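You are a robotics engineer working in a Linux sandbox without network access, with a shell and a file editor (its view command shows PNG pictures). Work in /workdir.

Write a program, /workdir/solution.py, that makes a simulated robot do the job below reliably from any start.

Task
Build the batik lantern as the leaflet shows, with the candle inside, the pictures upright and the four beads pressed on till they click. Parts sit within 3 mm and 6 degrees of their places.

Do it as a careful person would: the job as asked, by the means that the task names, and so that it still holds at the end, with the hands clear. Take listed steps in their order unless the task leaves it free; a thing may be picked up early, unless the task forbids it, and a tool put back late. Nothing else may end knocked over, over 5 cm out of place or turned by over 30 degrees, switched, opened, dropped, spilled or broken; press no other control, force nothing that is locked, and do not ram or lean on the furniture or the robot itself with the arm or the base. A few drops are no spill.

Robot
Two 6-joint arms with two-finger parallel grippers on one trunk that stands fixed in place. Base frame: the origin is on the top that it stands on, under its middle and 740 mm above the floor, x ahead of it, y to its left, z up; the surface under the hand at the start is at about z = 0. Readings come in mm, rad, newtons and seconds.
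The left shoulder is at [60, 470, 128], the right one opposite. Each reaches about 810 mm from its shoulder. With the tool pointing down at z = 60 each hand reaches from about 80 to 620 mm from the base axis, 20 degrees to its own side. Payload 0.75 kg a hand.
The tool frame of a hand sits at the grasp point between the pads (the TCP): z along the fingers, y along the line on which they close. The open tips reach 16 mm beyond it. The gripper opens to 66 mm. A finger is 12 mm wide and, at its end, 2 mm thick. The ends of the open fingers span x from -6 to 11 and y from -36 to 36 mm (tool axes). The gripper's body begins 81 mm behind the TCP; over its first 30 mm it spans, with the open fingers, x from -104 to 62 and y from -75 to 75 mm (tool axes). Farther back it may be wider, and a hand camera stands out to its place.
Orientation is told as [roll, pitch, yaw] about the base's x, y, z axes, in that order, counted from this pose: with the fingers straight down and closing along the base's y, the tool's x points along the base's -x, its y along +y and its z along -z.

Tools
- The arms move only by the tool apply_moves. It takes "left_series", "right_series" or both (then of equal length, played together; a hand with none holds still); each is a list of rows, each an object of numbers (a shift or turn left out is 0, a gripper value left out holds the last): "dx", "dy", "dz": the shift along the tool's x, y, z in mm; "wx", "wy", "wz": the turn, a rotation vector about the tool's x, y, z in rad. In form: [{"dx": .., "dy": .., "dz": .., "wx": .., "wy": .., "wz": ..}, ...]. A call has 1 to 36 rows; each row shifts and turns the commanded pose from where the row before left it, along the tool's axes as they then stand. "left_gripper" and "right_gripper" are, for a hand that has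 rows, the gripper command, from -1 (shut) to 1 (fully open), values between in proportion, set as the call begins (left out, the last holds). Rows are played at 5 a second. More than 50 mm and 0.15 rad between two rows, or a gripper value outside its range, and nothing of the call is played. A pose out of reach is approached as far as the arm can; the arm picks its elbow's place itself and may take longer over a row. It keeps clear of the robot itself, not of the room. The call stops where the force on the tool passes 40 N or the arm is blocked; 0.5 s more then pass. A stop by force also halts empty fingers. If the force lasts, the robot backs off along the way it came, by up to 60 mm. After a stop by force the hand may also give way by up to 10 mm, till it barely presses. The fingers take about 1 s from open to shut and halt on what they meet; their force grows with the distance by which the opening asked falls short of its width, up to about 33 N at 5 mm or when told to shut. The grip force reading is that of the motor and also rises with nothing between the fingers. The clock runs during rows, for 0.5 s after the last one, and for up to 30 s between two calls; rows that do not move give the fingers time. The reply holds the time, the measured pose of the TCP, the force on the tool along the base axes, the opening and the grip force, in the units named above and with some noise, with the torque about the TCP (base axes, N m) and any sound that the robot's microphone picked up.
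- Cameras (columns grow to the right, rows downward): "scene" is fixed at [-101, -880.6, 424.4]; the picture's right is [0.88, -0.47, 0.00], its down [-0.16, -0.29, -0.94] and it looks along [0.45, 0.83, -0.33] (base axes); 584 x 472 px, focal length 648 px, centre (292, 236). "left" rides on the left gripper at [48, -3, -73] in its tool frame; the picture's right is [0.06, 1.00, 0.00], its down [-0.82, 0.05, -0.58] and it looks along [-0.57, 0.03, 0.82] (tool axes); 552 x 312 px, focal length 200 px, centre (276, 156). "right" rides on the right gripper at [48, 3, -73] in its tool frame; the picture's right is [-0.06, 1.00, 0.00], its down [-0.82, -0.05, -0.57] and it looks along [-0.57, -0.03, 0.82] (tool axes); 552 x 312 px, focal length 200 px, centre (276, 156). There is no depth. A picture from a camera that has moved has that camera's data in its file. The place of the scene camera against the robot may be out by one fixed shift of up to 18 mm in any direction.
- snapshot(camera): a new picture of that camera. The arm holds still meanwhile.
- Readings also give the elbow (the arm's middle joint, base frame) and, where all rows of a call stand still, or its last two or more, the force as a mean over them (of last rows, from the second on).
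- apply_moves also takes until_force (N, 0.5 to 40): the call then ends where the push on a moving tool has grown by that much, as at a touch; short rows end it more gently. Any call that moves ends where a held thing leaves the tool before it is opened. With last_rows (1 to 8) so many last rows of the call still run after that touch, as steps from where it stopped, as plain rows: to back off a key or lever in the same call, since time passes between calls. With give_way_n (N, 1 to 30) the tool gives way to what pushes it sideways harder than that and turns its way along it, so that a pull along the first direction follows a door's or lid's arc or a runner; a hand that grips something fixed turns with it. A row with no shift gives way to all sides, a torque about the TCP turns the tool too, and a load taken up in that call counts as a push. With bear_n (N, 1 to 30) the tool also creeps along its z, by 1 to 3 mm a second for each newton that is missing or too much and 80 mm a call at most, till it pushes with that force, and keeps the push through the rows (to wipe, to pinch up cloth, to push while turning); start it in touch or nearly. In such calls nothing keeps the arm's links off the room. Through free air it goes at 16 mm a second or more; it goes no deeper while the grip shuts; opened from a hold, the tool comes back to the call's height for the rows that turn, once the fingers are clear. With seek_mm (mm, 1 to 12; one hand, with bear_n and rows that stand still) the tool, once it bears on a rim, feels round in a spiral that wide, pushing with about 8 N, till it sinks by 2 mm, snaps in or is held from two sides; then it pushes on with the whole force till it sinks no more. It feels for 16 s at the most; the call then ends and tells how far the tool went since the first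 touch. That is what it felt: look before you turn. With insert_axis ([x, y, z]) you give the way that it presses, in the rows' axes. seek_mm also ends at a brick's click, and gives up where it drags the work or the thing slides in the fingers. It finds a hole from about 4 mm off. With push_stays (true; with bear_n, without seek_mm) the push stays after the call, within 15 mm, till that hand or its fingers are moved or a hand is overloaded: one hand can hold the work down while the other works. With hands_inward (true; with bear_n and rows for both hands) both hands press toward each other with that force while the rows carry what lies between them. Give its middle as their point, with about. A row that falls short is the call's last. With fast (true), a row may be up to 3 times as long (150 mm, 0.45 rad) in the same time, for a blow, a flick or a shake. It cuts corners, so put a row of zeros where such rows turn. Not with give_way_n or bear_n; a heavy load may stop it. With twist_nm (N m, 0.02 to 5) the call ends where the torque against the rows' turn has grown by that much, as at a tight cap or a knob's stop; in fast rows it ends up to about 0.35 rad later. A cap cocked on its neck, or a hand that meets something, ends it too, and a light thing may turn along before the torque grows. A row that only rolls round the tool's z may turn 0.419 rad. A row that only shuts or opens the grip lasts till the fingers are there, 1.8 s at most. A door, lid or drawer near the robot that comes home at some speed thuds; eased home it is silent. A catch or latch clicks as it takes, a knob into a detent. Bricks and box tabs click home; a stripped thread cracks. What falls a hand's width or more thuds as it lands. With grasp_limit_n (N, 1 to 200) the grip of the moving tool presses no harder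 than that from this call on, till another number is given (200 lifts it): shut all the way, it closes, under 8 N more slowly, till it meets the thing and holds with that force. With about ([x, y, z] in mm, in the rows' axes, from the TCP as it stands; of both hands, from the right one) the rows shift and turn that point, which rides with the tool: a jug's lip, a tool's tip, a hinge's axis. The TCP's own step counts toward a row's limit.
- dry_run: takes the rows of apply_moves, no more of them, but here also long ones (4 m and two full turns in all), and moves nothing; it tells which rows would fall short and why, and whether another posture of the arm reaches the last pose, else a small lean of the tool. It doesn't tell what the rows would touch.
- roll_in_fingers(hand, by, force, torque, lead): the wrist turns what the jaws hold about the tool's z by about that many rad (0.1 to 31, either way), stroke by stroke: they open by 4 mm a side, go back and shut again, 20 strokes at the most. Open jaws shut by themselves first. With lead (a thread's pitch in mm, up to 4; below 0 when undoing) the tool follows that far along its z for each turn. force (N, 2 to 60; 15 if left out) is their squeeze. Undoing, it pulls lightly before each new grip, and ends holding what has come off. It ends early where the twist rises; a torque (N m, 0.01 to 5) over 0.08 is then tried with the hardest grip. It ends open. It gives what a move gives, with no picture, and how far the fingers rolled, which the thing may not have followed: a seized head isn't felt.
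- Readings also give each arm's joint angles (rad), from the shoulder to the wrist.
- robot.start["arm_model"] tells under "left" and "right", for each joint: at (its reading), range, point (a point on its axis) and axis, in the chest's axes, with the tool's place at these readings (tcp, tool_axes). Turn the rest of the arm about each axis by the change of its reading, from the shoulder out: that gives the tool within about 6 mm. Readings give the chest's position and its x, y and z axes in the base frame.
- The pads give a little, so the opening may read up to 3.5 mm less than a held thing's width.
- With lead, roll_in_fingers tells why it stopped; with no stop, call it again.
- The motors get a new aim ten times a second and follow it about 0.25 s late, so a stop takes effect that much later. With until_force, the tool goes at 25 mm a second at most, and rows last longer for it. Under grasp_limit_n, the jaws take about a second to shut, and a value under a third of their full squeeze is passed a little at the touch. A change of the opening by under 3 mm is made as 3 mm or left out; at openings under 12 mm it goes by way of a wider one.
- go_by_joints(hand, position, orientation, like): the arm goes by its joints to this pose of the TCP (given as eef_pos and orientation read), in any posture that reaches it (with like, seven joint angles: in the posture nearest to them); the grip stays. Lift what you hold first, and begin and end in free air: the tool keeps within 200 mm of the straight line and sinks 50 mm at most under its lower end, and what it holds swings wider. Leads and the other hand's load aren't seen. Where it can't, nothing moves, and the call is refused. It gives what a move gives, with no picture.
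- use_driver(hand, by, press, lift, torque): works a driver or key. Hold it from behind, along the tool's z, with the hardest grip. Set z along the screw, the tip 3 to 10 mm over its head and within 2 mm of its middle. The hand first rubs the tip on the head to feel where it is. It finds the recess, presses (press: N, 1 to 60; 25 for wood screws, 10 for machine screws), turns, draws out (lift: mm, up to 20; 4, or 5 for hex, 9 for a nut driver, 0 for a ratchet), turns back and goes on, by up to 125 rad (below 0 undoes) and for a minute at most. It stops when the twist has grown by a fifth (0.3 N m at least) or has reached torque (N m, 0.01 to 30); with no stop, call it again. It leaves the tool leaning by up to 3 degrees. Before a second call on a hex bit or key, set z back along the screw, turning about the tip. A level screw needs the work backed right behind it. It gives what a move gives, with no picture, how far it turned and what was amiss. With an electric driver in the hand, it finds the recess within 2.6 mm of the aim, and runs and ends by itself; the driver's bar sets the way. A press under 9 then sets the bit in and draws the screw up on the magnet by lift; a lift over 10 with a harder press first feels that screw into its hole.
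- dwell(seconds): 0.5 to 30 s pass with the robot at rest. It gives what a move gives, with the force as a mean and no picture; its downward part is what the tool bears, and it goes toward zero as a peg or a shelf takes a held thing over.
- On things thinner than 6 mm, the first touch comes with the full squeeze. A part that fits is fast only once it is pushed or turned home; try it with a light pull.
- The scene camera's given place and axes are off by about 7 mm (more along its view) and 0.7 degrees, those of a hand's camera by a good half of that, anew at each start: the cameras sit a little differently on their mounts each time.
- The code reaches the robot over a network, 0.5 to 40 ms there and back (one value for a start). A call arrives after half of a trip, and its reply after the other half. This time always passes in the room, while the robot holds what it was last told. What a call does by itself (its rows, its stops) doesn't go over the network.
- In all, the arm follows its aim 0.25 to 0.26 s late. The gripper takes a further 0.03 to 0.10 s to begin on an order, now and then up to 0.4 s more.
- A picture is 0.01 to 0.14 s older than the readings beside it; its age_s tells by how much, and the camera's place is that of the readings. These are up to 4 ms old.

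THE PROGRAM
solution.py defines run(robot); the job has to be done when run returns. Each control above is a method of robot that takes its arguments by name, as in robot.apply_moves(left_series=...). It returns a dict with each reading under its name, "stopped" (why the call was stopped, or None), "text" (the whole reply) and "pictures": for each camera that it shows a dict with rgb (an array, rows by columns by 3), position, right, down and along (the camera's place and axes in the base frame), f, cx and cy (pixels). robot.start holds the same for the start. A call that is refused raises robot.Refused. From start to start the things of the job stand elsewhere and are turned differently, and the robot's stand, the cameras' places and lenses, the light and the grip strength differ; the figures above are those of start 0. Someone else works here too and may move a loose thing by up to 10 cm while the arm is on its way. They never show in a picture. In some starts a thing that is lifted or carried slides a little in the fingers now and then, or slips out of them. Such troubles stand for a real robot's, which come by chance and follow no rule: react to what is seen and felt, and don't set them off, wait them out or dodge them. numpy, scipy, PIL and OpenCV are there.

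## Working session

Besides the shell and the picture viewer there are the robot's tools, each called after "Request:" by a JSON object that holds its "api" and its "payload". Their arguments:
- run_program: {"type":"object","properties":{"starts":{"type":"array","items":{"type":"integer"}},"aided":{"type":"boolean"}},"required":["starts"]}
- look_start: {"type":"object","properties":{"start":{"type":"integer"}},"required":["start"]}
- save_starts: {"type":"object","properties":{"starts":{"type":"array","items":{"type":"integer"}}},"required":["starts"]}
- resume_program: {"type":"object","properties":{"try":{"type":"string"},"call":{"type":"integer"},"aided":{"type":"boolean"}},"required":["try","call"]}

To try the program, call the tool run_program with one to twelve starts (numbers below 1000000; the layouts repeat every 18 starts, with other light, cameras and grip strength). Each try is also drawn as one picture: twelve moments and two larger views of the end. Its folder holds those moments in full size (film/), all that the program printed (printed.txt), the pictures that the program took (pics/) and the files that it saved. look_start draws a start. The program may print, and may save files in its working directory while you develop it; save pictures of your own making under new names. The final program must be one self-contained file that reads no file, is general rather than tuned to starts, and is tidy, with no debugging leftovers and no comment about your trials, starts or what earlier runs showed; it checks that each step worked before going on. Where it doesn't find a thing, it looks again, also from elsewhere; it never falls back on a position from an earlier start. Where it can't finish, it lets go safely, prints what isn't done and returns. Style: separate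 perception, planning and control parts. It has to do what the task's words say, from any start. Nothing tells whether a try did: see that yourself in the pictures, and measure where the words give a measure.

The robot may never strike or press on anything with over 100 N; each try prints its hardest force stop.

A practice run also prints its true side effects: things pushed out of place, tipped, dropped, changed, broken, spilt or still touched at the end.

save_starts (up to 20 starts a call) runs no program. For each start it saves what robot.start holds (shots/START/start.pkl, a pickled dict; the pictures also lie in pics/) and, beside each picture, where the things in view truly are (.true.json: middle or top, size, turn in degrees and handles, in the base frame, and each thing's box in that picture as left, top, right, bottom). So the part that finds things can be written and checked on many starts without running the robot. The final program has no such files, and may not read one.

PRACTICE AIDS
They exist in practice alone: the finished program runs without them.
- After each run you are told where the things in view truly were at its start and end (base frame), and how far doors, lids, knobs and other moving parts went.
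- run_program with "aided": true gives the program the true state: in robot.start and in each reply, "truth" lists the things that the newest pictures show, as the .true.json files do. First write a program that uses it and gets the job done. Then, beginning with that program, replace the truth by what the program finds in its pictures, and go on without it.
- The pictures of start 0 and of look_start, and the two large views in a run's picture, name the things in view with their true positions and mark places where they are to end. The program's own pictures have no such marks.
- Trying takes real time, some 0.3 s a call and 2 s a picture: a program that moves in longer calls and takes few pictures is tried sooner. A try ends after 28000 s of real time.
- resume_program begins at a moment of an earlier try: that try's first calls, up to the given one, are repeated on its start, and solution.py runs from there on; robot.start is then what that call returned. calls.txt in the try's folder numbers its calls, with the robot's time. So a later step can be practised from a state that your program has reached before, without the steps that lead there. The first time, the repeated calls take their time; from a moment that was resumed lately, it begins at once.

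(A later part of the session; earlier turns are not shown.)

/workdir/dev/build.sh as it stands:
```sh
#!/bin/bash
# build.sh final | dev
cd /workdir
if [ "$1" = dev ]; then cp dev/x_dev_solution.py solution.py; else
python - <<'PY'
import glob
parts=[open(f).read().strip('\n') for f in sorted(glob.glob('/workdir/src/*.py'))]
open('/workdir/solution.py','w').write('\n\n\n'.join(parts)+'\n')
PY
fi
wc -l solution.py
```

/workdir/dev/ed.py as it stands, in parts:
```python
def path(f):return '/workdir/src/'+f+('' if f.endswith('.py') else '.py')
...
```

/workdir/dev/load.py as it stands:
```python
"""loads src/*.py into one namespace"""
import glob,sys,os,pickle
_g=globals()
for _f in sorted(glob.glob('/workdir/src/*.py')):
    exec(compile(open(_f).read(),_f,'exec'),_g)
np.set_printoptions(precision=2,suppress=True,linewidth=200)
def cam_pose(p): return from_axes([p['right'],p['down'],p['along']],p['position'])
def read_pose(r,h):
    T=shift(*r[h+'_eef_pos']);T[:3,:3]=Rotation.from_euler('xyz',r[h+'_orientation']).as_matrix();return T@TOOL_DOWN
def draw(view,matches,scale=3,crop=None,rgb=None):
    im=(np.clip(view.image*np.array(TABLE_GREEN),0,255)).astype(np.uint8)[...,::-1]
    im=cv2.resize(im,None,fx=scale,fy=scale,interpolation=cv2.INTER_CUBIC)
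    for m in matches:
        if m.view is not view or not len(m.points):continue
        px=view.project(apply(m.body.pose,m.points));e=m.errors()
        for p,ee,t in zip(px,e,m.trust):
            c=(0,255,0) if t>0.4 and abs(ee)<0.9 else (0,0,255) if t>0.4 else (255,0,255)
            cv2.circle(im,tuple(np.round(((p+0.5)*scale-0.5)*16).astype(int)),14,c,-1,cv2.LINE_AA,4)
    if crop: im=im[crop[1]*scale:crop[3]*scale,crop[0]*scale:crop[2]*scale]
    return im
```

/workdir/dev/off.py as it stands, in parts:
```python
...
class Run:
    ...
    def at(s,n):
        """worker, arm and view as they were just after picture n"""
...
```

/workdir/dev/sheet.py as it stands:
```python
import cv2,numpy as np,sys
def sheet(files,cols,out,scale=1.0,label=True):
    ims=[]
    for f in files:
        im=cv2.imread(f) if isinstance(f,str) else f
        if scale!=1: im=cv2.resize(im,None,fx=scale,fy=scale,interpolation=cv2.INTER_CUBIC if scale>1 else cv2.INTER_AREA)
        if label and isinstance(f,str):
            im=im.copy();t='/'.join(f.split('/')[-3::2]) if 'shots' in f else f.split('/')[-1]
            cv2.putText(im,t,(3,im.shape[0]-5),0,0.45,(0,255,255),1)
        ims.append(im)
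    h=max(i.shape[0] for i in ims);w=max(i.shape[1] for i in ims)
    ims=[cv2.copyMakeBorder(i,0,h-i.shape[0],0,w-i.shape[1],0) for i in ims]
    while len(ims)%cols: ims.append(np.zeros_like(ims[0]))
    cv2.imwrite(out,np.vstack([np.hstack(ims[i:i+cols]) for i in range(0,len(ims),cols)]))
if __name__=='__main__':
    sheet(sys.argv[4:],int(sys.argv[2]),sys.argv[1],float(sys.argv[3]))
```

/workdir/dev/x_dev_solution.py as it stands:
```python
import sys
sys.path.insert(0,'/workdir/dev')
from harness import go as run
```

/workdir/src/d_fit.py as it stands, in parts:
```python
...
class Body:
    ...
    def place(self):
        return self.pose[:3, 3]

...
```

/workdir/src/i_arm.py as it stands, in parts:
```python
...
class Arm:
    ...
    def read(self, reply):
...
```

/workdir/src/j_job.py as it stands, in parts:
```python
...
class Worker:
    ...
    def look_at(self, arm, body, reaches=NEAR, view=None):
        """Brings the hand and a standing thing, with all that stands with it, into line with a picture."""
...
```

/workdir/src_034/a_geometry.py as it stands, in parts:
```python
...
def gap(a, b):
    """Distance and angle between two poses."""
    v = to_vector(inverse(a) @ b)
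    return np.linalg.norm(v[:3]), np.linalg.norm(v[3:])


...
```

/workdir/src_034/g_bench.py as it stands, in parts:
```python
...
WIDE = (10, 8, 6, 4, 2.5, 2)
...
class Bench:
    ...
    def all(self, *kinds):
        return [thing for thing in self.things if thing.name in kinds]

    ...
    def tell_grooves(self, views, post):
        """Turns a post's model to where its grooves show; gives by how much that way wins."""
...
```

Request:
{"api": "run_program", "payload": {"starts": [36,39,45,46,47,48,49,50,51,52,53,55]}}

```text
start 36: the program ran to its end; ended at 999 s after 628 calls; force stops 0; side effects: none; picture: runs/036_start36/film.png
truly, at the start (base frame, mm): lantern base middle [411.0, 47.0, 9.0], turned -91.0 degrees; battery candle middle [200.0, 1.0, 25.0], turned -45.0 degrees; grooved post middle [337.0, 320.0, 72.0], turned -89.0 degrees; grooved post middle [338.0, 265.0, 72.0], turned 1.0 degrees; grooved post middle [339.0, 210.0, 72.0], turned -89.0 degrees; grooved post middle [340.0, 155.0, 72.0], turned -179.0 degrees; flower pane middle [339.0, -341.0, 58.0], turned -100.0 degrees; flower pane middle [376.0, -448.0, 58.0], turned -100.0 degrees; fish pane middle [323.0, -440.0, 58.0], turned -100.0 degrees; fish pane middle [393.0, -350.0, 58.0], turned -100.0 degrees; lantern roof middle [308.0, -164.0, 22.0], turned -61.0 degrees; corner bead middle [128.0, 146.0, 9.0], turned 14.0 degrees; corner bead middle [406.0, 209.0, 9.0], turned 6.0 degrees; corner bead middle [231.0, 170.0, 9.0], turned 73.0 degrees; corner bead middle [63.0, 328.0, 9.0], turned 114.0 degrees; post rack middle [338.0, 238.0, 8.0], turned -89.0 degrees
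truly, at the end (base frame, mm): lantern base middle [189.0, -19.0, 9.0], turned 29.0 degrees; grooved post middle [205.0, 38.0, 72.0], turned -151.0 degrees; grooved post middle [173.0, -76.0, 72.0], turned 29.0 degrees; grooved post middle [132.0, -3.0, 72.0], turned -61.0 degrees; grooved post middle [247.0, -35.0, 72.0], turned 119.0 degrees; fish pane middle [169.0, 18.0, 70.0], turned -151.0 degrees; lantern roof middle [189.0, -19.0, 145.0], turned -61.0 degrees; corner bead middle [173.0, -76.0, 138.0], turned 77.0 degrees; corner bead middle [205.0, 38.0, 138.0], turned -83.0 degrees; corner bead middle [247.0, -35.0, 138.0], turned 46.0 degrees; corner bead middle [132.0, -3.0, 138.0], turned 159.0 degrees; pane rack middle [357.0, -395.0, 12.0], turned -99.0 degrees; post rack middle [338.0, 238.0, 8.0], turned -89.0 degrees
The lantern is built.

start 39: the program ran to its end; ended at 1211 s after 865 calls; force stops 0; side effects: none; picture: runs/036_start39/film.png
truly, at the start (base frame, mm): lantern base middle [87.0, -171.0, 9.0], turned -150.0 degrees; battery candle middle [134.0, 277.0, 25.0], turned -150.0 degrees; grooved post middle [401.0, 231.0, 72.0], turned -91.0 degrees; grooved post middle [400.0, 176.0, 72.0], turned -1.0 degrees; grooved post middle [399.0, 121.0, 72.0], turned -91.0 degrees; grooved post middle [398.0, 66.0, 72.0], turned 179.0 degrees; flower pane middle [459.0, -240.0, 58.0], turned -108.0 degrees; flower pane middle [480.0, -351.0, 58.0], turned -108.0 degrees; fish pane middle [429.0, -335.0, 58.0], turned -108.0 degrees; fish pane middle [510.0, -256.0, 58.0], turned -108.0 degrees; lantern roof middle [459.0, -78.0, 22.0], turned 179.0 degrees; corner bead middle [377.0, 388.0, 9.0], turned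 -159.0 degrees; corner bead middle [195.0, 401.0, 9.0], turned 75.0 degrees; post rack middle [400.0, 148.0, 8.0], turned -91.0 degrees; pane rack middle [469.0, -295.0, 12.0], turned -108.0 degrees; leaflet middle [651.0, 49.0, 133.0], turned -87.0 degrees
truly, at the end (base frame, mm): lantern base middle [184.0, -49.0, 9.0], turned 135.0 degrees; battery candle middle [184.0, -48.0, 31.0], turned -145.0 degrees; grooved post middle [185.0, -109.0, 72.0], turned -45.0 degrees; grooved post middle [125.0, -49.0, 72.0], turned -45.0 degrees; grooved post middle [184.0, 11.0, 72.0], turned -135.0 degrees; grooved post middle [244.0, -49.0, 72.0], turned 135.0 degrees; flower pane middle [460.0, -239.0, 58.0], turned -107.0 degrees; flower pane middle [192.0, -49.0, 55.0], turned 17.0 degrees; fish pane middle [430.0, -334.0, 58.0], turned -107.0 degrees; fish pane middle [511.0, -255.0, 58.0], turned -107.0 degrees; lantern roof middle [459.0, -78.0, 22.0], turned 179.0 degrees; corner bead middle [250.0, 73.0, 9.0], turned 98.0 degrees; corner bead middle [278.0, 156.0, 9.0], turned 50.0 degrees; corner bead middle [377.0, 388.0, 9.0], turned -159.0 degrees; pane rack middle [470.0, -295.0, 12.0], turned -107.0 degrees; post rack middle [398.0, 149.0, 8.0], turned -91.0 degrees
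Trouble: the flower pane did not go into its place.
Stopped: the flower pane did not go into its place.
Not done: 2 x flower pane not in place; 2 x fish pane not in place; 1 x roof not in place; 4 x bead not in place

start 45: the program ran to its end; ended at 1000 s after 636 calls; force stops 0; side effects: none; picture: runs/036_start45/film.png
truly, at the start (base frame, mm): lantern base middle [215.0, -64.0, 9.0], turned 26.0 degrees; battery candle middle [78.0, 165.0, 25.0], turned -54.0 degrees; grooved post middle [264.0, 313.0, 72.0], turned -98.0 degrees; grooved post middle [257.0, 258.0, 72.0], turned -8.0 degrees; grooved post middle [249.0, 204.0, 72.0], turned -98.0 degrees; grooved post middle [241.0, 149.0, 72.0], turned 172.0 degrees; flower pane middle [370.0, -243.0, 58.0], turned -80.0 degrees; flower pane middle [440.0, -333.0, 58.0], turned -80.0 degrees; fish pane middle [387.0, -342.0, 58.0], turned -80.0 degrees; fish pane middle [423.0, -234.0, 58.0], turned -80.0 degrees; lantern roof middle [116.0, -251.0, 22.0], turned 6.0 degrees; corner bead middle [50.0, 256.0, 9.0], turned 70.0 degrees; corner bead middle [334.0, 226.0, 9.0], turned -44.0 degrees; corner bead middle [374.0, 347.0, 9.0], turned -79.0 degrees; corner bead middle [407.0, -50.0, 9.0], turned -49.0 degrees; pane rack middle [405.0, -288.0, 12.0], turned -80.0 degrees
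truly, at the end (base frame, mm): lantern base middle [217.0, -61.0, 9.0], turned 26.0 degrees; grooved post middle [161.0, -42.0, 72.0], turned -64.0 degrees; grooved post middle [237.0, -5.0, 72.0], turned -154.0 degrees; grooved post middle [273.0, -81.0, 72.0], turned 116.0 degrees; flower pane middle [199.0, -23.0, 70.0], turned -154.0 degrees; fish pane middle [255.0, -43.0, 70.0], turned -64.0 degrees; lantern roof middle [217.0, -61.0, 145.0], turned 25.0 degrees; corner bead middle [236.0, -5.0, 138.0], turned 92.0 degrees; corner bead middle [273.0, -81.0, 138.0], turned 27.0 degrees; corner bead middle [161.0, -42.0, 138.0], turned -100.0 degrees; corner bead middle [197.0, -118.0, 138.0], turned -74.0 degrees; pane rack middle [405.0, -288.0, 12.0], turned -81.0 degrees; post rack middle [252.0, 231.0, 8.0], turned -98.0 degrees
The lantern is built.

start 46: the program ran to its end; ended at 1018 s after 673 calls; force stops 0; side effects: none; picture: runs/036_start46/film.png
truly, at the start (base frame, mm): lantern base middle [333.0, 6.0, 9.0], turned -7.0 degrees; battery candle middle [24.0, 253.0, 25.0], turned -164.0 degrees; grooved post middle [261.0, 296.0, 72.0], turned -87.0 degrees; grooved post middle [264.0, 241.0, 72.0], turned 3.0 degrees; grooved post middle [266.0, 186.0, 72.0], turned -87.0 degrees; grooved post middle [269.0, 131.0, 72.0], turned -177.0 degrees; flower pane middle [372.0, -318.0, 58.0], turned -95.0 degrees; flower pane middle [417.0, -423.0, 58.0], turned -95.0 degrees; fish pane middle [363.0, -418.0, 58.0], turned -95.0 degrees; fish pane middle [426.0, -323.0, 58.0], turned -95.0 degrees; lantern roof middle [213.0, -283.0, 22.0], turned -98.0 degrees; corner bead middle [93.0, 157.0, 9.0], turned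 -170.0 degrees; corner bead middle [362.0, 285.0, 9.0], turned -166.0 degrees; corner bead middle [218.0, -174.0, 9.0], turned -80.0 degrees; corner bead middle [196.0, 301.0, 9.0], turned 137.0 degrees; post rack middle [265.0, 214.0, 8.0], turned -87.0 degrees
truly, at the end (base frame, mm): lantern base middle [185.0, -24.0, 9.0], turned 31.0 degrees; grooved post middle [199.0, 33.0, 72.0], turned -149.0 degrees; grooved post middle [171.0, -82.0, 72.0], turned 31.0 degrees; grooved post middle [127.0, -10.0, 72.0], turned -59.0 degrees; grooved post middle [243.0, -38.0, 72.0], turned 121.0 degrees; flower pane middle [149.0, -46.0, 70.0], turned -59.0 degrees; fish pane middle [164.0, 12.0, 70.0], turned -149.0 degrees; lantern roof middle [185.0, -24.0, 145.0], turned -59.0 degrees; corner bead middle [199.0, 33.0, 138.0], turned 171.0 degrees; corner bead middle [243.0, -38.0, 138.0], turned -172.0 degrees; corner bead middle [171.0, -82.0, 138.0], turned 68.0 degrees; corner bead middle [127.0, -10.0, 138.0], turned 106.0 degrees; pane rack middle [394.0, -371.0, 12.0], turned -95.0 degrees; post rack middle [264.0, 215.0, 8.0], turned -87.0 degrees
The lantern is built.

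start 47: the program ran to its end; ended at 980 s after 603 calls; force stops 0; side effects: none; picture: runs/036_start47/film.png
truly, at the start (base frame, mm): lantern base middle [169.0, -55.0, 9.0], turned 169.0 degrees; battery candle middle [31.0, 97.0, 25.0], turned 57.0 degrees; grooved post middle [178.0, 226.0, 72.0], turned 15.0 degrees; grooved post middle [192.0, 173.0, 72.0], turned -75.0 degrees; grooved post middle [206.0, 120.0, 72.0], turned -165.0 degrees; flower pane middle [201.0, -222.0, 58.0], turned -80.0 degrees; flower pane middle [272.0, -311.0, 58.0], turned -80.0 degrees; fish pane middle [219.0, -320.0, 58.0], turned -80.0 degrees; fish pane middle [254.0, -212.0, 58.0], turned -80.0 degrees; lantern roof middle [344.0, -22.0, 22.0], turned -126.0 degrees; corner bead middle [207.0, 60.0, 9.0], turned 79.0 degrees; corner bead middle [67.0, 330.0, 9.0], turned 33.0 degrees; corner bead middle [297.0, 149.0, 9.0], turned -10.0 degrees; corner bead middle [312.0, 406.0, 9.0], turned 123.0 degrees; post rack middle [185.0, 199.0, 8.0], turned -75.0 degrees; leaflet middle [582.0, 108.0, 133.0], turned -97.0 degrees
truly, at the end (base frame, mm): lantern base middle [173.0, -33.0, 9.0], turned 135.0 degrees; grooved post middle [114.0, -33.0, 72.0], turned -45.0 degrees; grooved post middle [173.0, -92.0, 72.0], turned 45.0 degrees; grooved post middle [174.0, 26.0, 72.0], turned -135.0 degrees; flower pane middle [144.0, -62.0, 70.0], turned -45.0 degrees; fish pane middle [144.0, -3.0, 70.0], turned -135.0 degrees; lantern roof middle [174.0, -33.0, 145.0], turned -135.0 degrees; corner bead middle [173.0, -92.0, 138.0], turned -165.0 degrees; corner bead middle [174.0, 26.0, 138.0], turned -175.0 degrees; corner bead middle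 [233.0, -33.0, 138.0], turned 22.0 degrees; corner bead middle [114.0, -33.0, 138.0], turned 115.0 degrees; pane rack middle [236.0, -267.0, 12.0], turned -80.0 degrees; post rack middle [185.0, 199.0, 8.0], turned -75.0 degrees
The lantern is built.

start 48: the program ran to its end; ended at 939 s after 600 calls; force stops 0; side effects: none; picture: runs/036_start48/film.png
truly, at the start (base frame, mm): lantern base middle [183.0, -56.0, 9.0], turned 123.0 degrees; battery candle middle [366.0, 257.0, 25.0], turned 115.0 degrees; grooved post middle [273.0, 257.0, 72.0], turned -85.0 degrees; grooved post middle [277.0, 202.0, 72.0], turned 5.0 degrees; grooved post middle [281.0, 147.0, 72.0], turned -85.0 degrees; grooved post middle [286.0, 92.0, 72.0], turned -175.0 degrees; flower pane middle [334.0, -301.0, 58.0], turned -105.0 degrees; flower pane middle [361.0, -411.0, 58.0], turned -105.0 degrees; fish pane middle [309.0, -398.0, 58.0], turned -105.0 degrees; fish pane middle [387.0, -314.0, 58.0], turned -105.0 degrees; lantern roof middle [83.0, -241.0, 22.0], turned 102.0 degrees; corner bead middle [205.0, 229.0, 9.0], turned -47.0 degrees; corner bead middle [267.0, 379.0, 9.0], turned -116.0 degrees; corner bead middle [305.0, 6.0, 9.0], turned -82.0 degrees; corner bead middle [400.0, -79.0, 9.0], turned -44.0 degrees; post rack middle [279.0, 175.0, 8.0], turned -85.0 degrees
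truly, at the end (base frame, mm): lantern base middle [183.0, -52.0, 9.0], turned 123.0 degrees; grooved post middle [196.0, 6.0, 72.0], turned -147.0 degrees; grooved post middle [171.0, -110.0, 72.0], turned 33.0 degrees; grooved post middle [125.0, -40.0, 72.0], turned -57.0 degrees; grooved post middle [242.0, -65.0, 72.0], turned 123.0 degrees; flower pane middle [148.0, -75.0, 70.0], turned -57.0 degrees; fish pane middle [206.0, -87.0, 70.0], turned -147.0 degrees; lantern roof middle [183.0, -52.0, 145.0], turned 123.0 degrees; corner bead middle [125.0, -40.0, 138.0], turned -88.0 degrees; corner bead middle [196.0, 6.0, 138.0], turned -171.0 degrees; corner bead middle [171.0, -110.0, 138.0], turned -112.0 degrees; corner bead middle [242.0, -65.0, 138.0], turned -106.0 degrees; pane rack middle [348.0, -356.0, 12.0], turned -105.0 degrees; post rack middle [280.0, 175.0, 8.0], turned -85.0 degrees
The lantern is built.

start 49: the program ran to its end; ended at 924 s after 570 calls; force stops 0; side effects: none; picture: runs/036_start49/film.png
truly, at the start (base frame, mm): lantern base middle [385.0, -131.0, 9.0], turned 97.0 degrees; battery candle middle [242.0, -173.0, 25.0], turned 49.0 degrees; grooved post middle [253.0, 235.0, 72.0], turned -80.0 degrees; grooved post middle [263.0, 181.0, 72.0], turned 10.0 degrees; grooved post middle [272.0, 127.0, 72.0], turned -80.0 degrees; grooved post middle [282.0, 73.0, 72.0], turned -170.0 degrees; flower pane middle [309.0, -301.0, 58.0], turned -65.0 degrees; flower pane middle [400.0, -370.0, 58.0], turned -65.0 degrees; fish pane middle [351.0, -392.0, 58.0], turned -65.0 degrees; fish pane middle [358.0, -279.0, 58.0], turned -65.0 degrees; lantern roof middle [126.0, -289.0, 22.0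], turned -7.0 degrees; corner bead middle [353.0, 17.0, 9.0], turned 121.0 degrees; corner bead middle [119.0, 122.0, 9.0], turned 119.0 degrees; corner bead middle [241.0, 333.0, 9.0], turned 74.0 degrees; corner bead middle [406.0, 273.0, 9.0], turned 105.0 degrees; pane rack middle [355.0, -336.0, 12.0], turned -65.0 degrees
truly, at the end (base frame, mm): lantern base middle [177.0, -23.0, 9.0], turned -60.0 degrees; grooved post middle [193.0, 34.0, 72.0], turned -150.0 degrees; grooved post middle [162.0, -80.0, 72.0], turned 30.0 degrees; grooved post middle [120.0, -7.0, 72.0], turned -60.0 degrees; grooved post middle [235.0, -38.0, 72.0], turned 120.0 degrees; flower pane middle [141.0, -44.0, 70.0], turned -60.0 degrees; fish pane middle [199.0, -59.0, 70.0], turned 30.0 degrees; fish pane middle [156.0, 14.0, 70.0], turned -150.0 degrees; lantern roof middle [178.0, -23.0, 145.0], turned 30.0 degrees; corner bead middle [162.0, -80.0, 138.0], turned 90.0 degrees; corner bead middle [120.0, -7.0, 138.0], turned -40.0 degrees; corner bead middle [193.0, 34.0, 138.0], turned 25.0 degrees; corner bead middle [235.0, -38.0, 138.0], turned 98.0 degrees; pane rack middle [355.0, -336.0, 12.0], turned -65.0 degrees; post rack middle [267.0, 155.0, 8.0], turned -80.0 degrees
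The lantern is built.

start 50: the program ran to its end; ended at 949 s after 606 calls; force stops 0; side effects: none; picture: runs/036_start50/film.png
truly, at the start (base frame, mm): lantern base middle [460.0, -78.0, 9.0], turned 3.0 degrees; battery candle middle [488.0, 53.0, 25.0], turned -83.0 degrees; grooved post middle [318.0, 232.0, 72.0], turned -97.0 degrees; grooved post middle [311.0, 177.0, 72.0], turned -7.0 degrees; grooved post middle [304.0, 123.0, 72.0], turned -97.0 degrees; grooved post middle [297.0, 68.0, 72.0], turned 173.0 degrees; flower pane middle [420.0, -285.0, 58.0], turned -114.0 degrees; flower pane middle [429.0, -399.0, 58.0], turned -114.0 degrees; fish pane middle [380.0, -377.0, 58.0], turned -114.0 degrees; fish pane middle [470.0, -307.0, 58.0], turned -114.0 degrees; lantern roof middle [240.0, -297.0, 22.0], turned -109.0 degrees; corner bead middle [394.0, 234.0, 9.0], turned -115.0 degrees; corner bead middle [80.0, 350.0, 9.0], turned 42.0 degrees; corner bead middle [376.0, 102.0, 9.0], turned 29.0 degrees; corner bead middle [83.0, 105.0, 9.0], turned 47.0 degrees; post rack middle [307.0, 150.0, 8.0], turned -97.0 degrees
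truly, at the end (base frame, mm): lantern base middle [184.0, -24.0, 9.0], turned -61.0 degrees; grooved post middle [200.0, 33.0, 72.0], turned -151.0 degrees; grooved post middle [167.0, -81.0, 72.0], turned 29.0 degrees; grooved post middle [127.0, -7.0, 72.0], turned -61.0 degrees; grooved post middle [241.0, -40.0, 72.0], turned 119.0 degrees; flower pane middle [147.0, -44.0, 70.0], turned -61.0 degrees; fish pane middle [204.0, -61.0, 70.0], turned -151.0 degrees; lantern roof middle [184.0, -23.0, 145.0], turned -61.0 degrees; corner bead middle [167.0, -81.0, 138.0], turned 172.0 degrees; corner bead middle [200.0, 33.0, 138.0], turned 8.0 degrees; corner bead middle [241.0, -40.0, 138.0], turned 18.0 degrees; corner bead middle [127.0, -7.0, 138.0], turned -17.0 degrees; pane rack middle [422.0, -342.0, 12.0], turned -114.0 degrees; post rack middle [307.0, 151.0, 8.0], turned -97.0 degrees
Trouble: the left hand did not get down to the candle.
The lantern is built.

start 51: the program ran to its end; ended at 1080 s after 662 calls; force stops 0; side effects: none; picture: runs/036_start51/film.png
truly, at the start (base frame, mm): lantern base middle [303.0, 29.0, 9.0], turned -122.0 degrees; battery candle middle [452.0, 382.0, 25.0], turned 18.0 degrees; grooved post middle [322.0, 340.0, 72.0], turned -89.0 degrees; grooved post middle [323.0, 285.0, 72.0], turned 1.0 degrees; grooved post middle [324.0, 230.0, 72.0], turned -89.0 degrees; grooved post middle [326.0, 175.0, 72.0], turned -179.0 degrees; flower pane middle [354.0, -288.0, 58.0], turned -64.0 degrees; flower pane middle [446.0, -355.0, 58.0], turned -64.0 degrees; fish pane middle [397.0, -379.0, 58.0], turned -64.0 degrees; fish pane middle [402.0, -265.0, 58.0], turned -64.0 degrees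; lantern roof middle [103.0, -127.0, 22.0], turned 174.0 degrees; corner bead middle [73.0, 13.0, 9.0], turned 21.0 degrees; corner bead middle [389.0, 332.0, 9.0], turned 124.0 degrees; corner bead middle [493.0, 164.0, 9.0], turned -43.0 degrees; corner bead middle [149.0, 286.0, 9.0], turned 141.0 degrees; post rack middle [324.0, 257.0, 8.0], turned -89.0 degrees
truly, at the end (base frame, mm): lantern base middle [217.0, -44.0, 9.0], turned -150.0 degrees; grooved post middle [233.0, 13.0, 72.0], turned -150.0 degrees; grooved post middle [160.0, -28.0, 72.0], turned -61.0 degrees; grooved post middle [274.0, -60.0, 72.0], turned 120.0 degrees; flower pane middle [254.0, -23.0, 70.0], turned 120.0 degrees; fish pane middle [196.0, -7.0, 70.0], turned -151.0 degrees; lantern roof middle [217.0, -43.0, 145.0], turned -150.0 degrees; corner bead middle [201.0, -101.0, 138.0], turned 149.0 degrees; corner bead middle [233.0, 13.0, 138.0], turned 38.0 degrees; corner bead middle [274.0, -60.0, 138.0], turned -68.0 degrees; corner bead middle [160.0, -28.0, 138.0], turned 169.0 degrees; pane rack middle [401.0, -322.0, 12.0], turned -65.0 degrees; post rack middle [324.0, 257.0, 8.0], turned -88.0 degrees
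Trouble: the candle is not where it was.
The lantern is built.

start 52: the program ran to its end; ended at 1029 s after 620 calls; force stops 0; side effects: none; picture: runs/036_start52/film.png
truly, at the start (base frame, mm): lantern base middle [221.0, -244.0, 9.0], turned -26.0 degrees; battery candle middle [144.0, 239.0, 25.0], turned -103.0 degrees; grooved post middle [438.0, 253.0, 72.0], turned -89.0 degrees; grooved post middle [439.0, 198.0, 72.0], turned 1.0 degrees; grooved post middle [439.0, 143.0, 72.0], turned -89.0 degrees; grooved post middle [440.0, 88.0, 72.0], turned -179.0 degrees; flower pane middle [415.0, -315.0, 58.0], turned -105.0 degrees; flower pane middle [441.0, -426.0, 58.0], turned -105.0 degrees; fish pane middle [389.0, -412.0, 58.0], turned -105.0 degrees; fish pane middle [467.0, -329.0, 58.0], turned -105.0 degrees; lantern roof middle [344.0, -19.0, 22.0], turned -83.0 degrees; corner bead middle [287.0, 196.0, 9.0], turned 173.0 degrees; corner bead middle [105.0, -1.0, 9.0], turned 128.0 degrees; corner bead middle [224.0, 188.0, 9.0], turned 3.0 degrees; corner bead middle [428.0, -114.0, 9.0], turned 163.0 degrees; pane rack middle [428.0, -371.0, 12.0], turned -105.0 degrees
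truly, at the end (base frame, mm): lantern base middle [188.0, -20.0, 9.0], turned -61.0 degrees; grooved post middle [204.0, 37.0, 72.0], turned -150.0 degrees; grooved post middle [131.0, -4.0, 72.0], turned -60.0 degrees; grooved post middle [172.0, -77.0, 72.0], turned 30.0 degrees; flower pane middle [151.0, -40.0, 70.0], turned -60.0 degrees; fish pane middle [167.0, 17.0, 70.0], turned -151.0 degrees; lantern roof middle [188.0, -20.0, 145.0], turned -61.0 degrees; corner bead middle [131.0, -4.0, 138.0], turned 163.0 degrees; corner bead middle [204.0, 37.0, 138.0], turned 49.0 degrees; corner bead middle [245.0, -36.0, 138.0], turned 3.0 degrees; corner bead middle [172.0, -77.0, 138.0], turned 154.0 degrees; pane rack middle [429.0, -371.0, 12.0], turned -105.0 degrees; post rack middle [439.0, 171.0, 8.0], turned -89.0 degrees
Trouble: the bead is not where it was.
The lantern is built.

start 53: the program ran to its end; ended at 1077 s after 720 calls; force stops 0; side effects: none; picture: runs/036_start53/film.png
truly, at the start (base frame, mm): lantern base middle [140.0, 95.0, 9.0], turned -81.0 degrees; battery candle middle [218.0, 425.0, 25.0], turned -149.0 degrees; grooved post middle [342.0, 475.0, 72.0], turned -78.0 degrees; grooved post middle [354.0, 421.0, 72.0], turned 12.0 degrees; grooved post middle [366.0, 368.0, 72.0], turned -78.0 degrees; grooved post middle [378.0, 314.0, 72.0], turned -168.0 degrees; flower pane middle [344.0, -121.0, 58.0], turned -87.0 degrees; flower pane middle [402.0, -219.0, 58.0], turned -87.0 degrees; fish pane middle [348.0, -221.0, 58.0], turned -87.0 degrees; fish pane middle [398.0, -119.0, 58.0], turned -87.0 degrees; lantern roof middle [210.0, -104.0, 22.0], turned 155.0 degrees; corner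 bead middle [196.0, 307.0, 9.0], turned -26.0 degrees; corner bead middle [353.0, 41.0, 9.0], turned -154.0 degrees; corner bead middle [304.0, 158.0, 9.0], turned -132.0 degrees; corner bead middle [303.0, 4.0, 9.0], turned -160.0 degrees; pane rack middle [373.0, -170.0, 12.0], turned -87.0 degrees
truly, at the end (base frame, mm): lantern base middle [176.0, -35.0, 9.0], turned -76.0 degrees; grooved post middle [125.0, -5.0, 72.0], turned -76.0 degrees; grooved post middle [207.0, 16.0, 72.0], turned -166.0 degrees; flower pane middle [167.0, 6.0, 70.0], turned -166.0 degrees; lantern roof middle [176.0, -35.0, 145.0], turned 14.0 degrees; corner bead middle [125.0, -5.0, 138.0], turned -29.0 degrees; corner bead middle [227.0, -66.0, 138.0], turned -132.0 degrees; corner bead middle [207.0, 16.0, 138.0], turned -177.0 degrees; corner bead middle [146.0, -86.0, 138.0], turned -95.0 degrees; post rack middle [360.0, 395.0, 8.0], turned -77.0 degrees; pane rack middle [373.0, -170.0, 12.0], turned -88.0 degrees
The lantern is built.

start 55: the program ran to its end; ended at 854 s after 529 calls; force stops 0; side effects: none; picture: runs/036_start55/film.png
truly, at the start (base frame, mm): lantern base middle [208.0, -10.0, 9.0], turned -175.0 degrees; battery candle middle [411.0, 285.0, 25.0], turned -9.0 degrees; grooved post middle [317.0, 269.0, 72.0], turned -88.0 degrees; grooved post middle [319.0, 214.0, 72.0], turned 2.0 degrees; grooved post middle [322.0, 159.0, 72.0], turned -88.0 degrees; grooved post middle [324.0, 104.0, 72.0], turned -178.0 degrees; flower pane middle [302.0, -249.0, 58.0], turned -105.0 degrees; flower pane middle [328.0, -360.0, 58.0], turned -105.0 degrees; fish pane middle [276.0, -346.0, 58.0], turned -105.0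 degrees; fish pane middle [354.0, -263.0, 58.0], turned -105.0 degrees; lantern roof middle [106.0, -217.0, 22.0], turned 79.0 degrees; corner bead middle [260.0, 94.0, 9.0], turned -150.0 degrees; corner bead middle [202.0, 286.0, 9.0], turned 179.0 degrees; corner bead middle [459.0, -36.0, 9.0], turned -70.0 degrees; corner bead middle [387.0, -97.0, 9.0], turned 166.0 degrees; post rack middle [321.0, 186.0, 8.0], turned -88.0 degrees
truly, at the end (base frame, mm): lantern base middle [178.0, -49.0, 9.0], turned -134.0 degrees; grooved post middle [118.0, -50.0, 72.0], turned -44.0 degrees; grooved post middle [179.0, -108.0, 72.0], turned 46.0 degrees; grooved post middle [177.0, 10.0, 72.0], turned -134.0 degrees; grooved post middle [237.0, -48.0, 72.0], turned 136.0 degrees; flower pane middle [148.0, -79.0, 70.0], turned -44.0 degrees; fish pane middle [208.0, -78.0, 70.0], turned -134.0 degrees; lantern roof middle [177.0, -49.0, 145.0], turned 46.0 degrees; corner bead middle [177.0, 10.0, 138.0], turned 115.0 degrees; corner bead middle [118.0, -50.0, 138.0], turned 97.0 degrees; corner bead middle [179.0, -108.0, 138.0], turned -5.0 degrees; corner bead middle [237.0, -48.0, 138.0], turned 162.0 degrees; pane rack middle [315.0, -305.0, 12.0], turned -105.0 degrees; post rack middle [321.0, 187.0, 8.0], turned -88.0 degrees
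The lantern is built.
```

View /workdir/runs/036_start39/film.png

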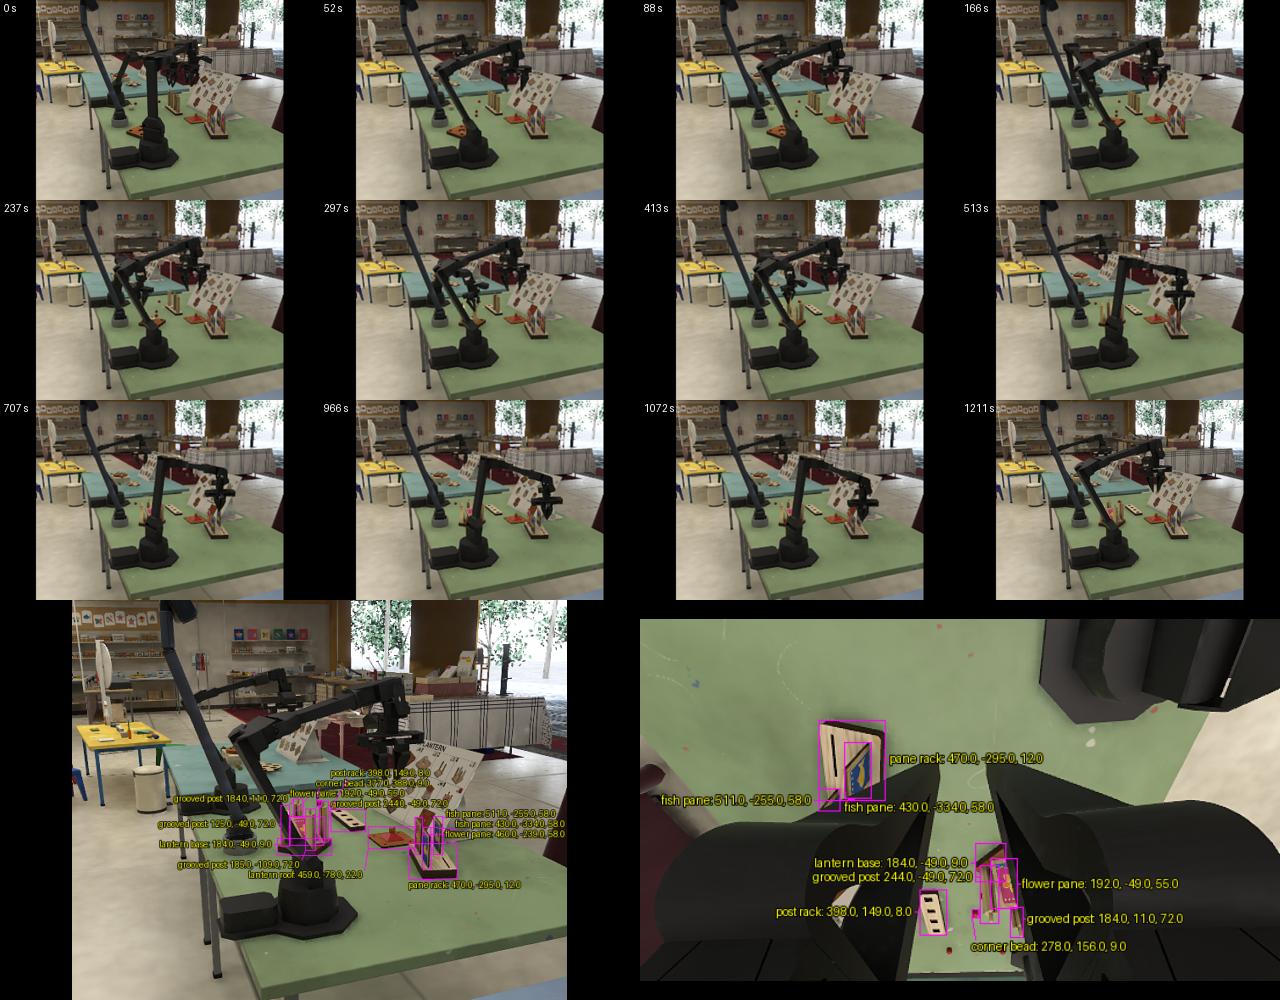

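```bash
cd /workdir && cp solution.py dev/solution_036.py && ls runs/036_start39 runs/036_start39/pics | head -30; ls runs/036_start39/pics | wc -l; sed -n 1,6p runs/036_start39/calls.txt | cut -c1-200; cat runs/036_start39/pics/$(ls runs/036_start39/pics | grep json | sed -n 5p)
```

```text
runs/036_start39:
calls.txt
film
film.png
pics
printed.txt
solution.py

runs/036_start39/pics:
000_left.json
000_left.png
000_right.json
000_right.png
000_scene.json
000_scene.png
009_left.json
009_left.png
010_left.json
010_left.png
013_left.json
013_left.png
015_left.json
015_left.png
017_left.json
017_left.png
020_left.json
020_left.png
022_left.json
022_left.png
024_left.json
300
1 2.2 s apply_moves
2 3.3 s apply_moves
3 11.0 s apply_moves
4 17.8 s apply_moves
5 19.1 s apply_moves
6 20.7 s apply_moves
{"position": [267.6, 482.4, 363.1], "right": [0.9985, 0.0543, -0.0037], "down": [0.0462, -0.8074, 0.5882], "along": [0.029, -0.5874, -0.8088], "f": 200.1, "cx": 276.0, "cy": 156.0, "age_s": 0.033}
```

```bash
cd /workdir/dev && ./build.sh dev && export OMP_NUM_THREADS=1 OPENBLAS_NUM_THREADS=1 && cat > t45.py <<'E'
from off import *
import load,re
for name in sys.argv[1:]:
    r=Run(name);L=open(f'/workdir/runs/{name}/trace.txt').read().split('\n');o=[]
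    for i,l in enumerate(L):
        if 'TAKE post' in l:
            xy=np.array(eval(re.search(r'(\[.*?\])',l)[1]));ns=[int(x.split()[0]) for x in L[i+1:i+3] if 'look post' in x];row=[]
            for n in ns:
                W,a,v=r.at(n);p=min(W.bench.all('post'),key=lambda p:np.linalg.norm(p.place[:2]-xy));W.look_at(a,p,WIDE);before=p.local
                m=W.bench.tell_grooves([v],p);row.append('%.0f%s'%(m,'' if gap(before,p.local)[1]<.3 else '!'))
            o.append('/'.join(row))
    print(name,*o,flush=True)
E
(python t45.py 035_start{19,20,22,23,24,25} > /tmp/a.txt 2>&1 & python t45.py 035_start{26,27,30,31,33,34} > /tmp/b.txt 2>&1; wait; cat /tmp/a.txt /tmp/b.txt)
```

```text
3 solution.py
035_start19 10/10 3/11 10/8 14/13
035_start20 9/11 9/9 10/9 10/10
035_start22 2/14 10/10 8/11 12/14
035_start23 9/11 10/8 7/12 11/13
035_start24 5/12 7/12 11/10 6/9
035_start25 6/9 8/10 10/11 10/12
035_start26 2/6 7/13 7/5 8/19
035_start27 9/10 10/11 11/14 10/12
035_start30 9/10 9/9 10/13 8/14
035_start31 0!/11 8/8 7/9 11/8
035_start33 10/11 7/11 12/12 9/9
035_start34 12/11 11/9 9/12 10/11
```

Request:
{"api": "run_program", "payload": {"starts": [39], "aided": true}}

```text
start 39: the program ran to its end; ended at 1351 s after 834 calls; force stops 0; side effects: none; picture: runs/037_start39/film.png
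truly, at the start (base frame, mm): lantern base middle [87.0, -171.0, 9.0], turned -150.0 degrees; battery candle middle [134.0, 277.0, 25.0], turned -150.0 degrees; grooved post middle [401.0, 231.0, 72.0], turned -91.0 degrees; grooved post middle [400.0, 176.0, 72.0], turned -1.0 degrees; grooved post middle [399.0, 121.0, 72.0], turned -91.0 degrees; grooved post middle [398.0, 66.0, 72.0], turned 179.0 degrees; flower pane middle [459.0, -240.0, 58.0], turned -108.0 degrees; flower pane middle [480.0, -351.0, 58.0], turned -108.0 degrees; fish pane middle [429.0, -335.0, 58.0], turned -108.0 degrees; fish pane middle [510.0, -256.0, 58.0], turned -108.0 degrees; lantern roof middle [459.0, -78.0, 22.0], turned 179.0 degrees; corner bead middle [377.0, 388.0, 9.0], turned -159.0 degrees; corner bead middle [195.0, 401.0, 9.0], turned 75.0 degrees; post rack middle [400.0, 148.0, 8.0], turned -91.0 degrees; pane rack middle [469.0, -295.0, 12.0], turned -108.0 degrees; leaflet middle [651.0, 49.0, 133.0], turned -87.0 degrees
truly, at the end (base frame, mm): lantern base middle [182.0, -44.0, 9.0], turned 135.0 degrees; grooved post middle [182.0, 15.0, 72.0], turned -135.0 degrees; grooved post middle [183.0, -103.0, 72.0], turned 46.0 degrees; grooved post middle [123.0, -45.0, 72.0], turned -45.0 degrees; grooved post middle [242.0, -44.0, 72.0], turned 136.0 degrees; flower pane middle [153.0, -74.0, 70.0], turned -45.0 degrees; fish pane middle [213.0, -74.0, 70.0], turned -135.0 degrees; fish pane middle [152.0, -15.0, 70.0], turned -135.0 degrees; lantern roof middle [183.0, -44.0, 145.0], turned 136.0 degrees; corner bead middle [182.0, 15.0, 138.0], turned -18.0 degrees; corner bead middle [242.0, -44.0, 138.0], turned 84.0 degrees; corner bead middle [123.0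, -45.0, 138.0], turned 85.0 degrees; corner bead middle [183.0, -103.0, 138.0], turned 146.0 degrees; pane rack middle [471.0, -295.0, 12.0], turned -107.0 degrees; post rack middle [399.0, 150.0, 8.0], turned -91.0 degrees
Trouble: the base slipped out of the fingers.
Trouble: the base slipped out of the fingers.
The lantern is built.
```

```bash
cd /workdir && export OMP_NUM_THREADS=1 OPENBLAS_NUM_THREADS=1 && grep -c . runs/036_start39/calls.txt && ls runs/036_start39/pics | grep right.png | sed 's/_right.png//' | tr '\n' ' ' && cat dev/sheet.py && python - <<'E'
import json,glob
for f in sorted(glob.glob('/workdir/runs/036_start39/pics/*_right.json'))[-75::3]:
    print(f.split('/')[-1][:3],[round(x) for x in json.load(open(f))['position']],end=' ')
E
```

```text
865
000 035 036 039 041 043 046 048 050 053 055 062 066 073 081 300 302 310 320 323 329 332 338 342 344 361 363 379 381 396 398 410 414 416 418 442 444 465 467 487 489 510 512 531 533 553 555 576 578 597 599 620 622 641 646 649 651 653 672 680 682 684 694 698 700 702 721 727 729 732 736 738 740 760 764 770 773 775 777 796 804 806 808 810 831 835 837 839 843 845 848 850 869 874 877 879 884 886 888 907 916 import cv2,numpy as np,sys
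def sheet(files,cols,out,scale=1.0,label=True):
    ims=[]
    for f in files:
        im=cv2.imread(f) if isinstance(f,str) else f
        if scale!=1: im=cv2.resize(im,None,fx=scale,fy=scale,interpolation=cv2.INTER_CUBIC if scale>1 else cv2.INTER_AREA)
        if label and isinstance(f,str):
            im=im.copy();t='/'.join(f.split('/')[-3::2]) if 'shots' in f else f.split('/')[-1]
            cv2.putText(im,t,(3,im.shape[0]-5),0,0.45,(0,255,255),1)
        ims.append(im)
    h=max(i.shape[0] for i in ims);w=max(i.shape[1] for i in ims)
    ims=[cv2.copyMakeBorder(i,0,h-i.shape[0],0,w-i.shape[1],0) for i in ims]
    while len(ims)%cols: ims.append(np.zeros_like(ims[0]))
    cv2.imwrite(out,np.vstack([np.hstack(ims[i:i+cols]) for i in range(0,len(ims),cols)]))
if __name__=='__main__':
    sheet(sys.argv[4:],int(sys.argv[2]),sys.argv[1],float(sys.argv[3]))
363 [445, -392, 238] 396 [193, -112, 341] 414 [191, -114, 309] 442 [192, -120, 341] 467 [438, -402, 233] 510 [462, -408, 227] 533 [437, -414, 244] 576 [463, -428, 234] 599 [435, -433, 232] 641 [462, -439, 215] 651 [452, -442, 202] 680 [454, -443, 187] 694 [452, -440, 186] 702 [437, -442, 214] 729 [453, -444, 180] 738 [454, -445, 196] 764 [456, -436, 179] 775 [455, -434, 192] 804 [454, -442, 183] 810 [436, -446, 211] 837 [454, -448, 178] 845 [452, -450, 175] 869 [460, -449, 204] 879 [454, -446, 199] 888 [435, -439, 219] 
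```

```bash
cd /workdir && python - <<'E'
import sys,json;sys.path.insert(0,'dev')
from sheet import *
ims=[]
for n in (320,323,329,332,342,344,361,379,381,396,410,418,442,444,465,510,620,641,653,700,775,850,888,907):
    im=cv2.imread(f'runs/036_start39/pics/{n:03d}_right.png')[0:230,215:345].copy()
    p=json.load(open(f'runs/036_start39/pics/{n:03d}_right.json'))['position']
    im=cv2.resize(im,None,fx=1.5,fy=1.5);cv2.putText(im,'%d z%d'%(n,p[2]),(3,335),0,.5,(0,255,255),1);ims.append(im)
sheet(ims,8,'v/a.png')
E
```

```text
(no output)
```

View /workdir/v/a.png

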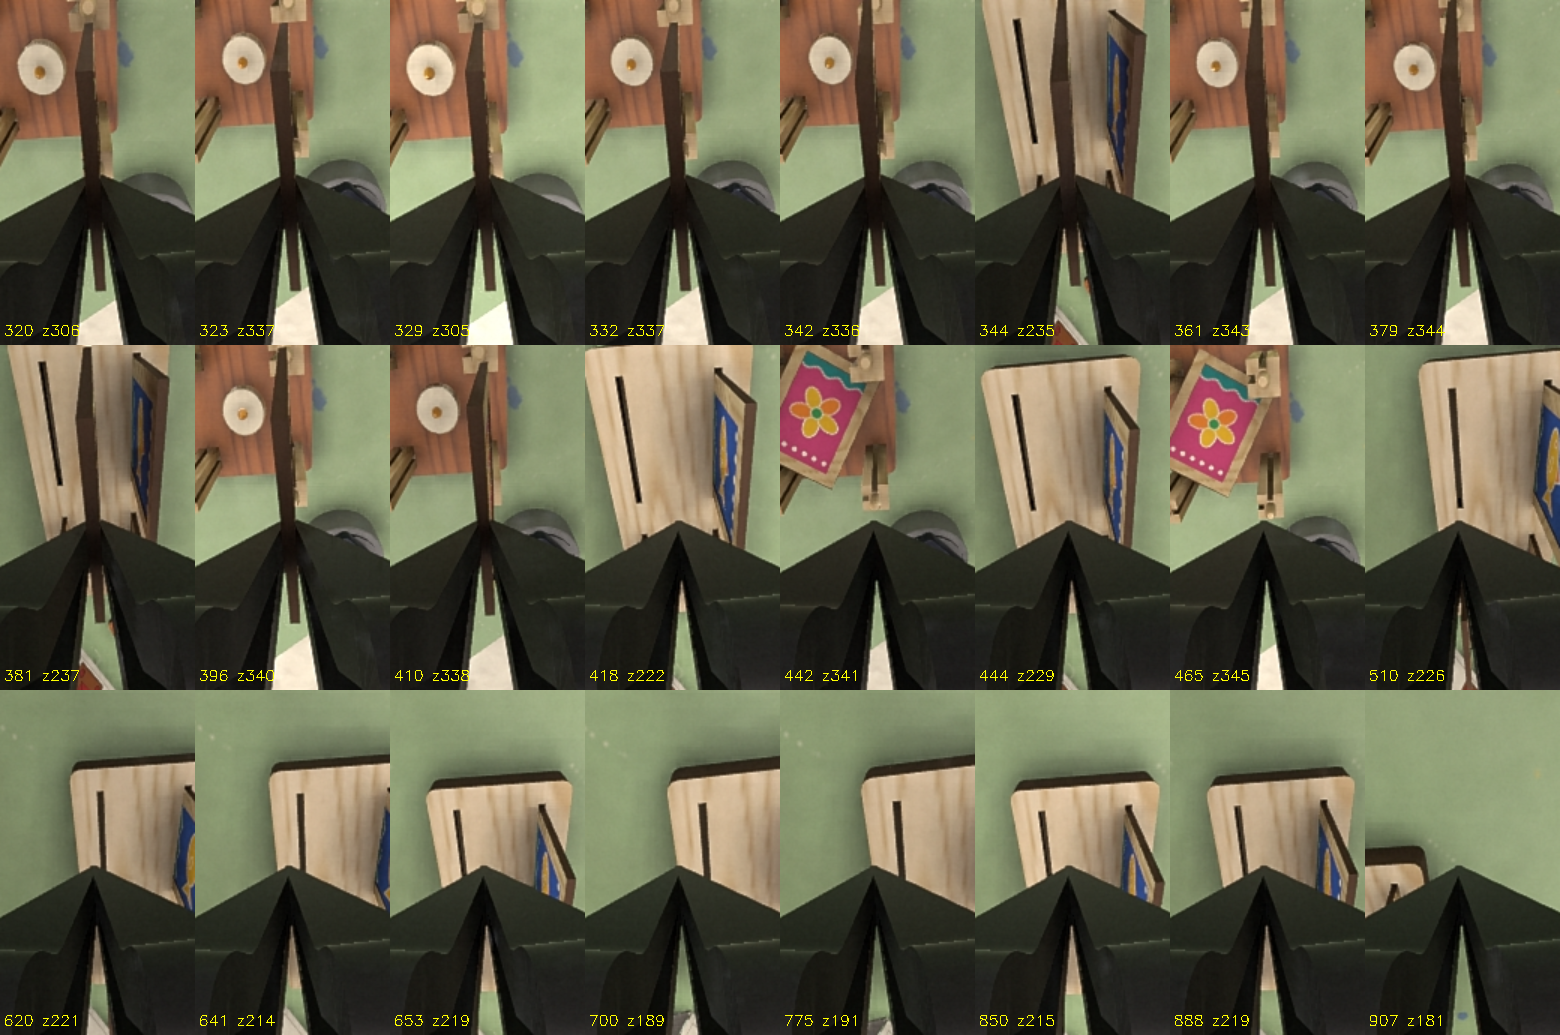

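```bash
cd /workdir && python - <<'E'
import sys,json;sys.path.insert(0,'dev')
from sheet import *
ims=[]
for n in (310,396,398,410,414,416):
    im=cv2.imread(f'runs/036_start39/pics/{n:03d}_right.png')[0:230,225:335].copy()
    p=json.load(open(f'runs/036_start39/pics/{n:03d}_right.json'))['position']
    im=cv2.resize(im,None,fx=2.2,fy=2.2);cv2.putText(im,'%d z%d'%(n,p[2]),(3,495),0,.5,(0,255,255),1);ims.append(im)
sheet(ims,6,'v/a.png')
E
ls runs/036_start39/pics | grep json | cut -c1-3 | awk '$1>395 && $1<445' | tr '\n' ' '
```

```text
396 398 410 414 416 418 442 444 
```

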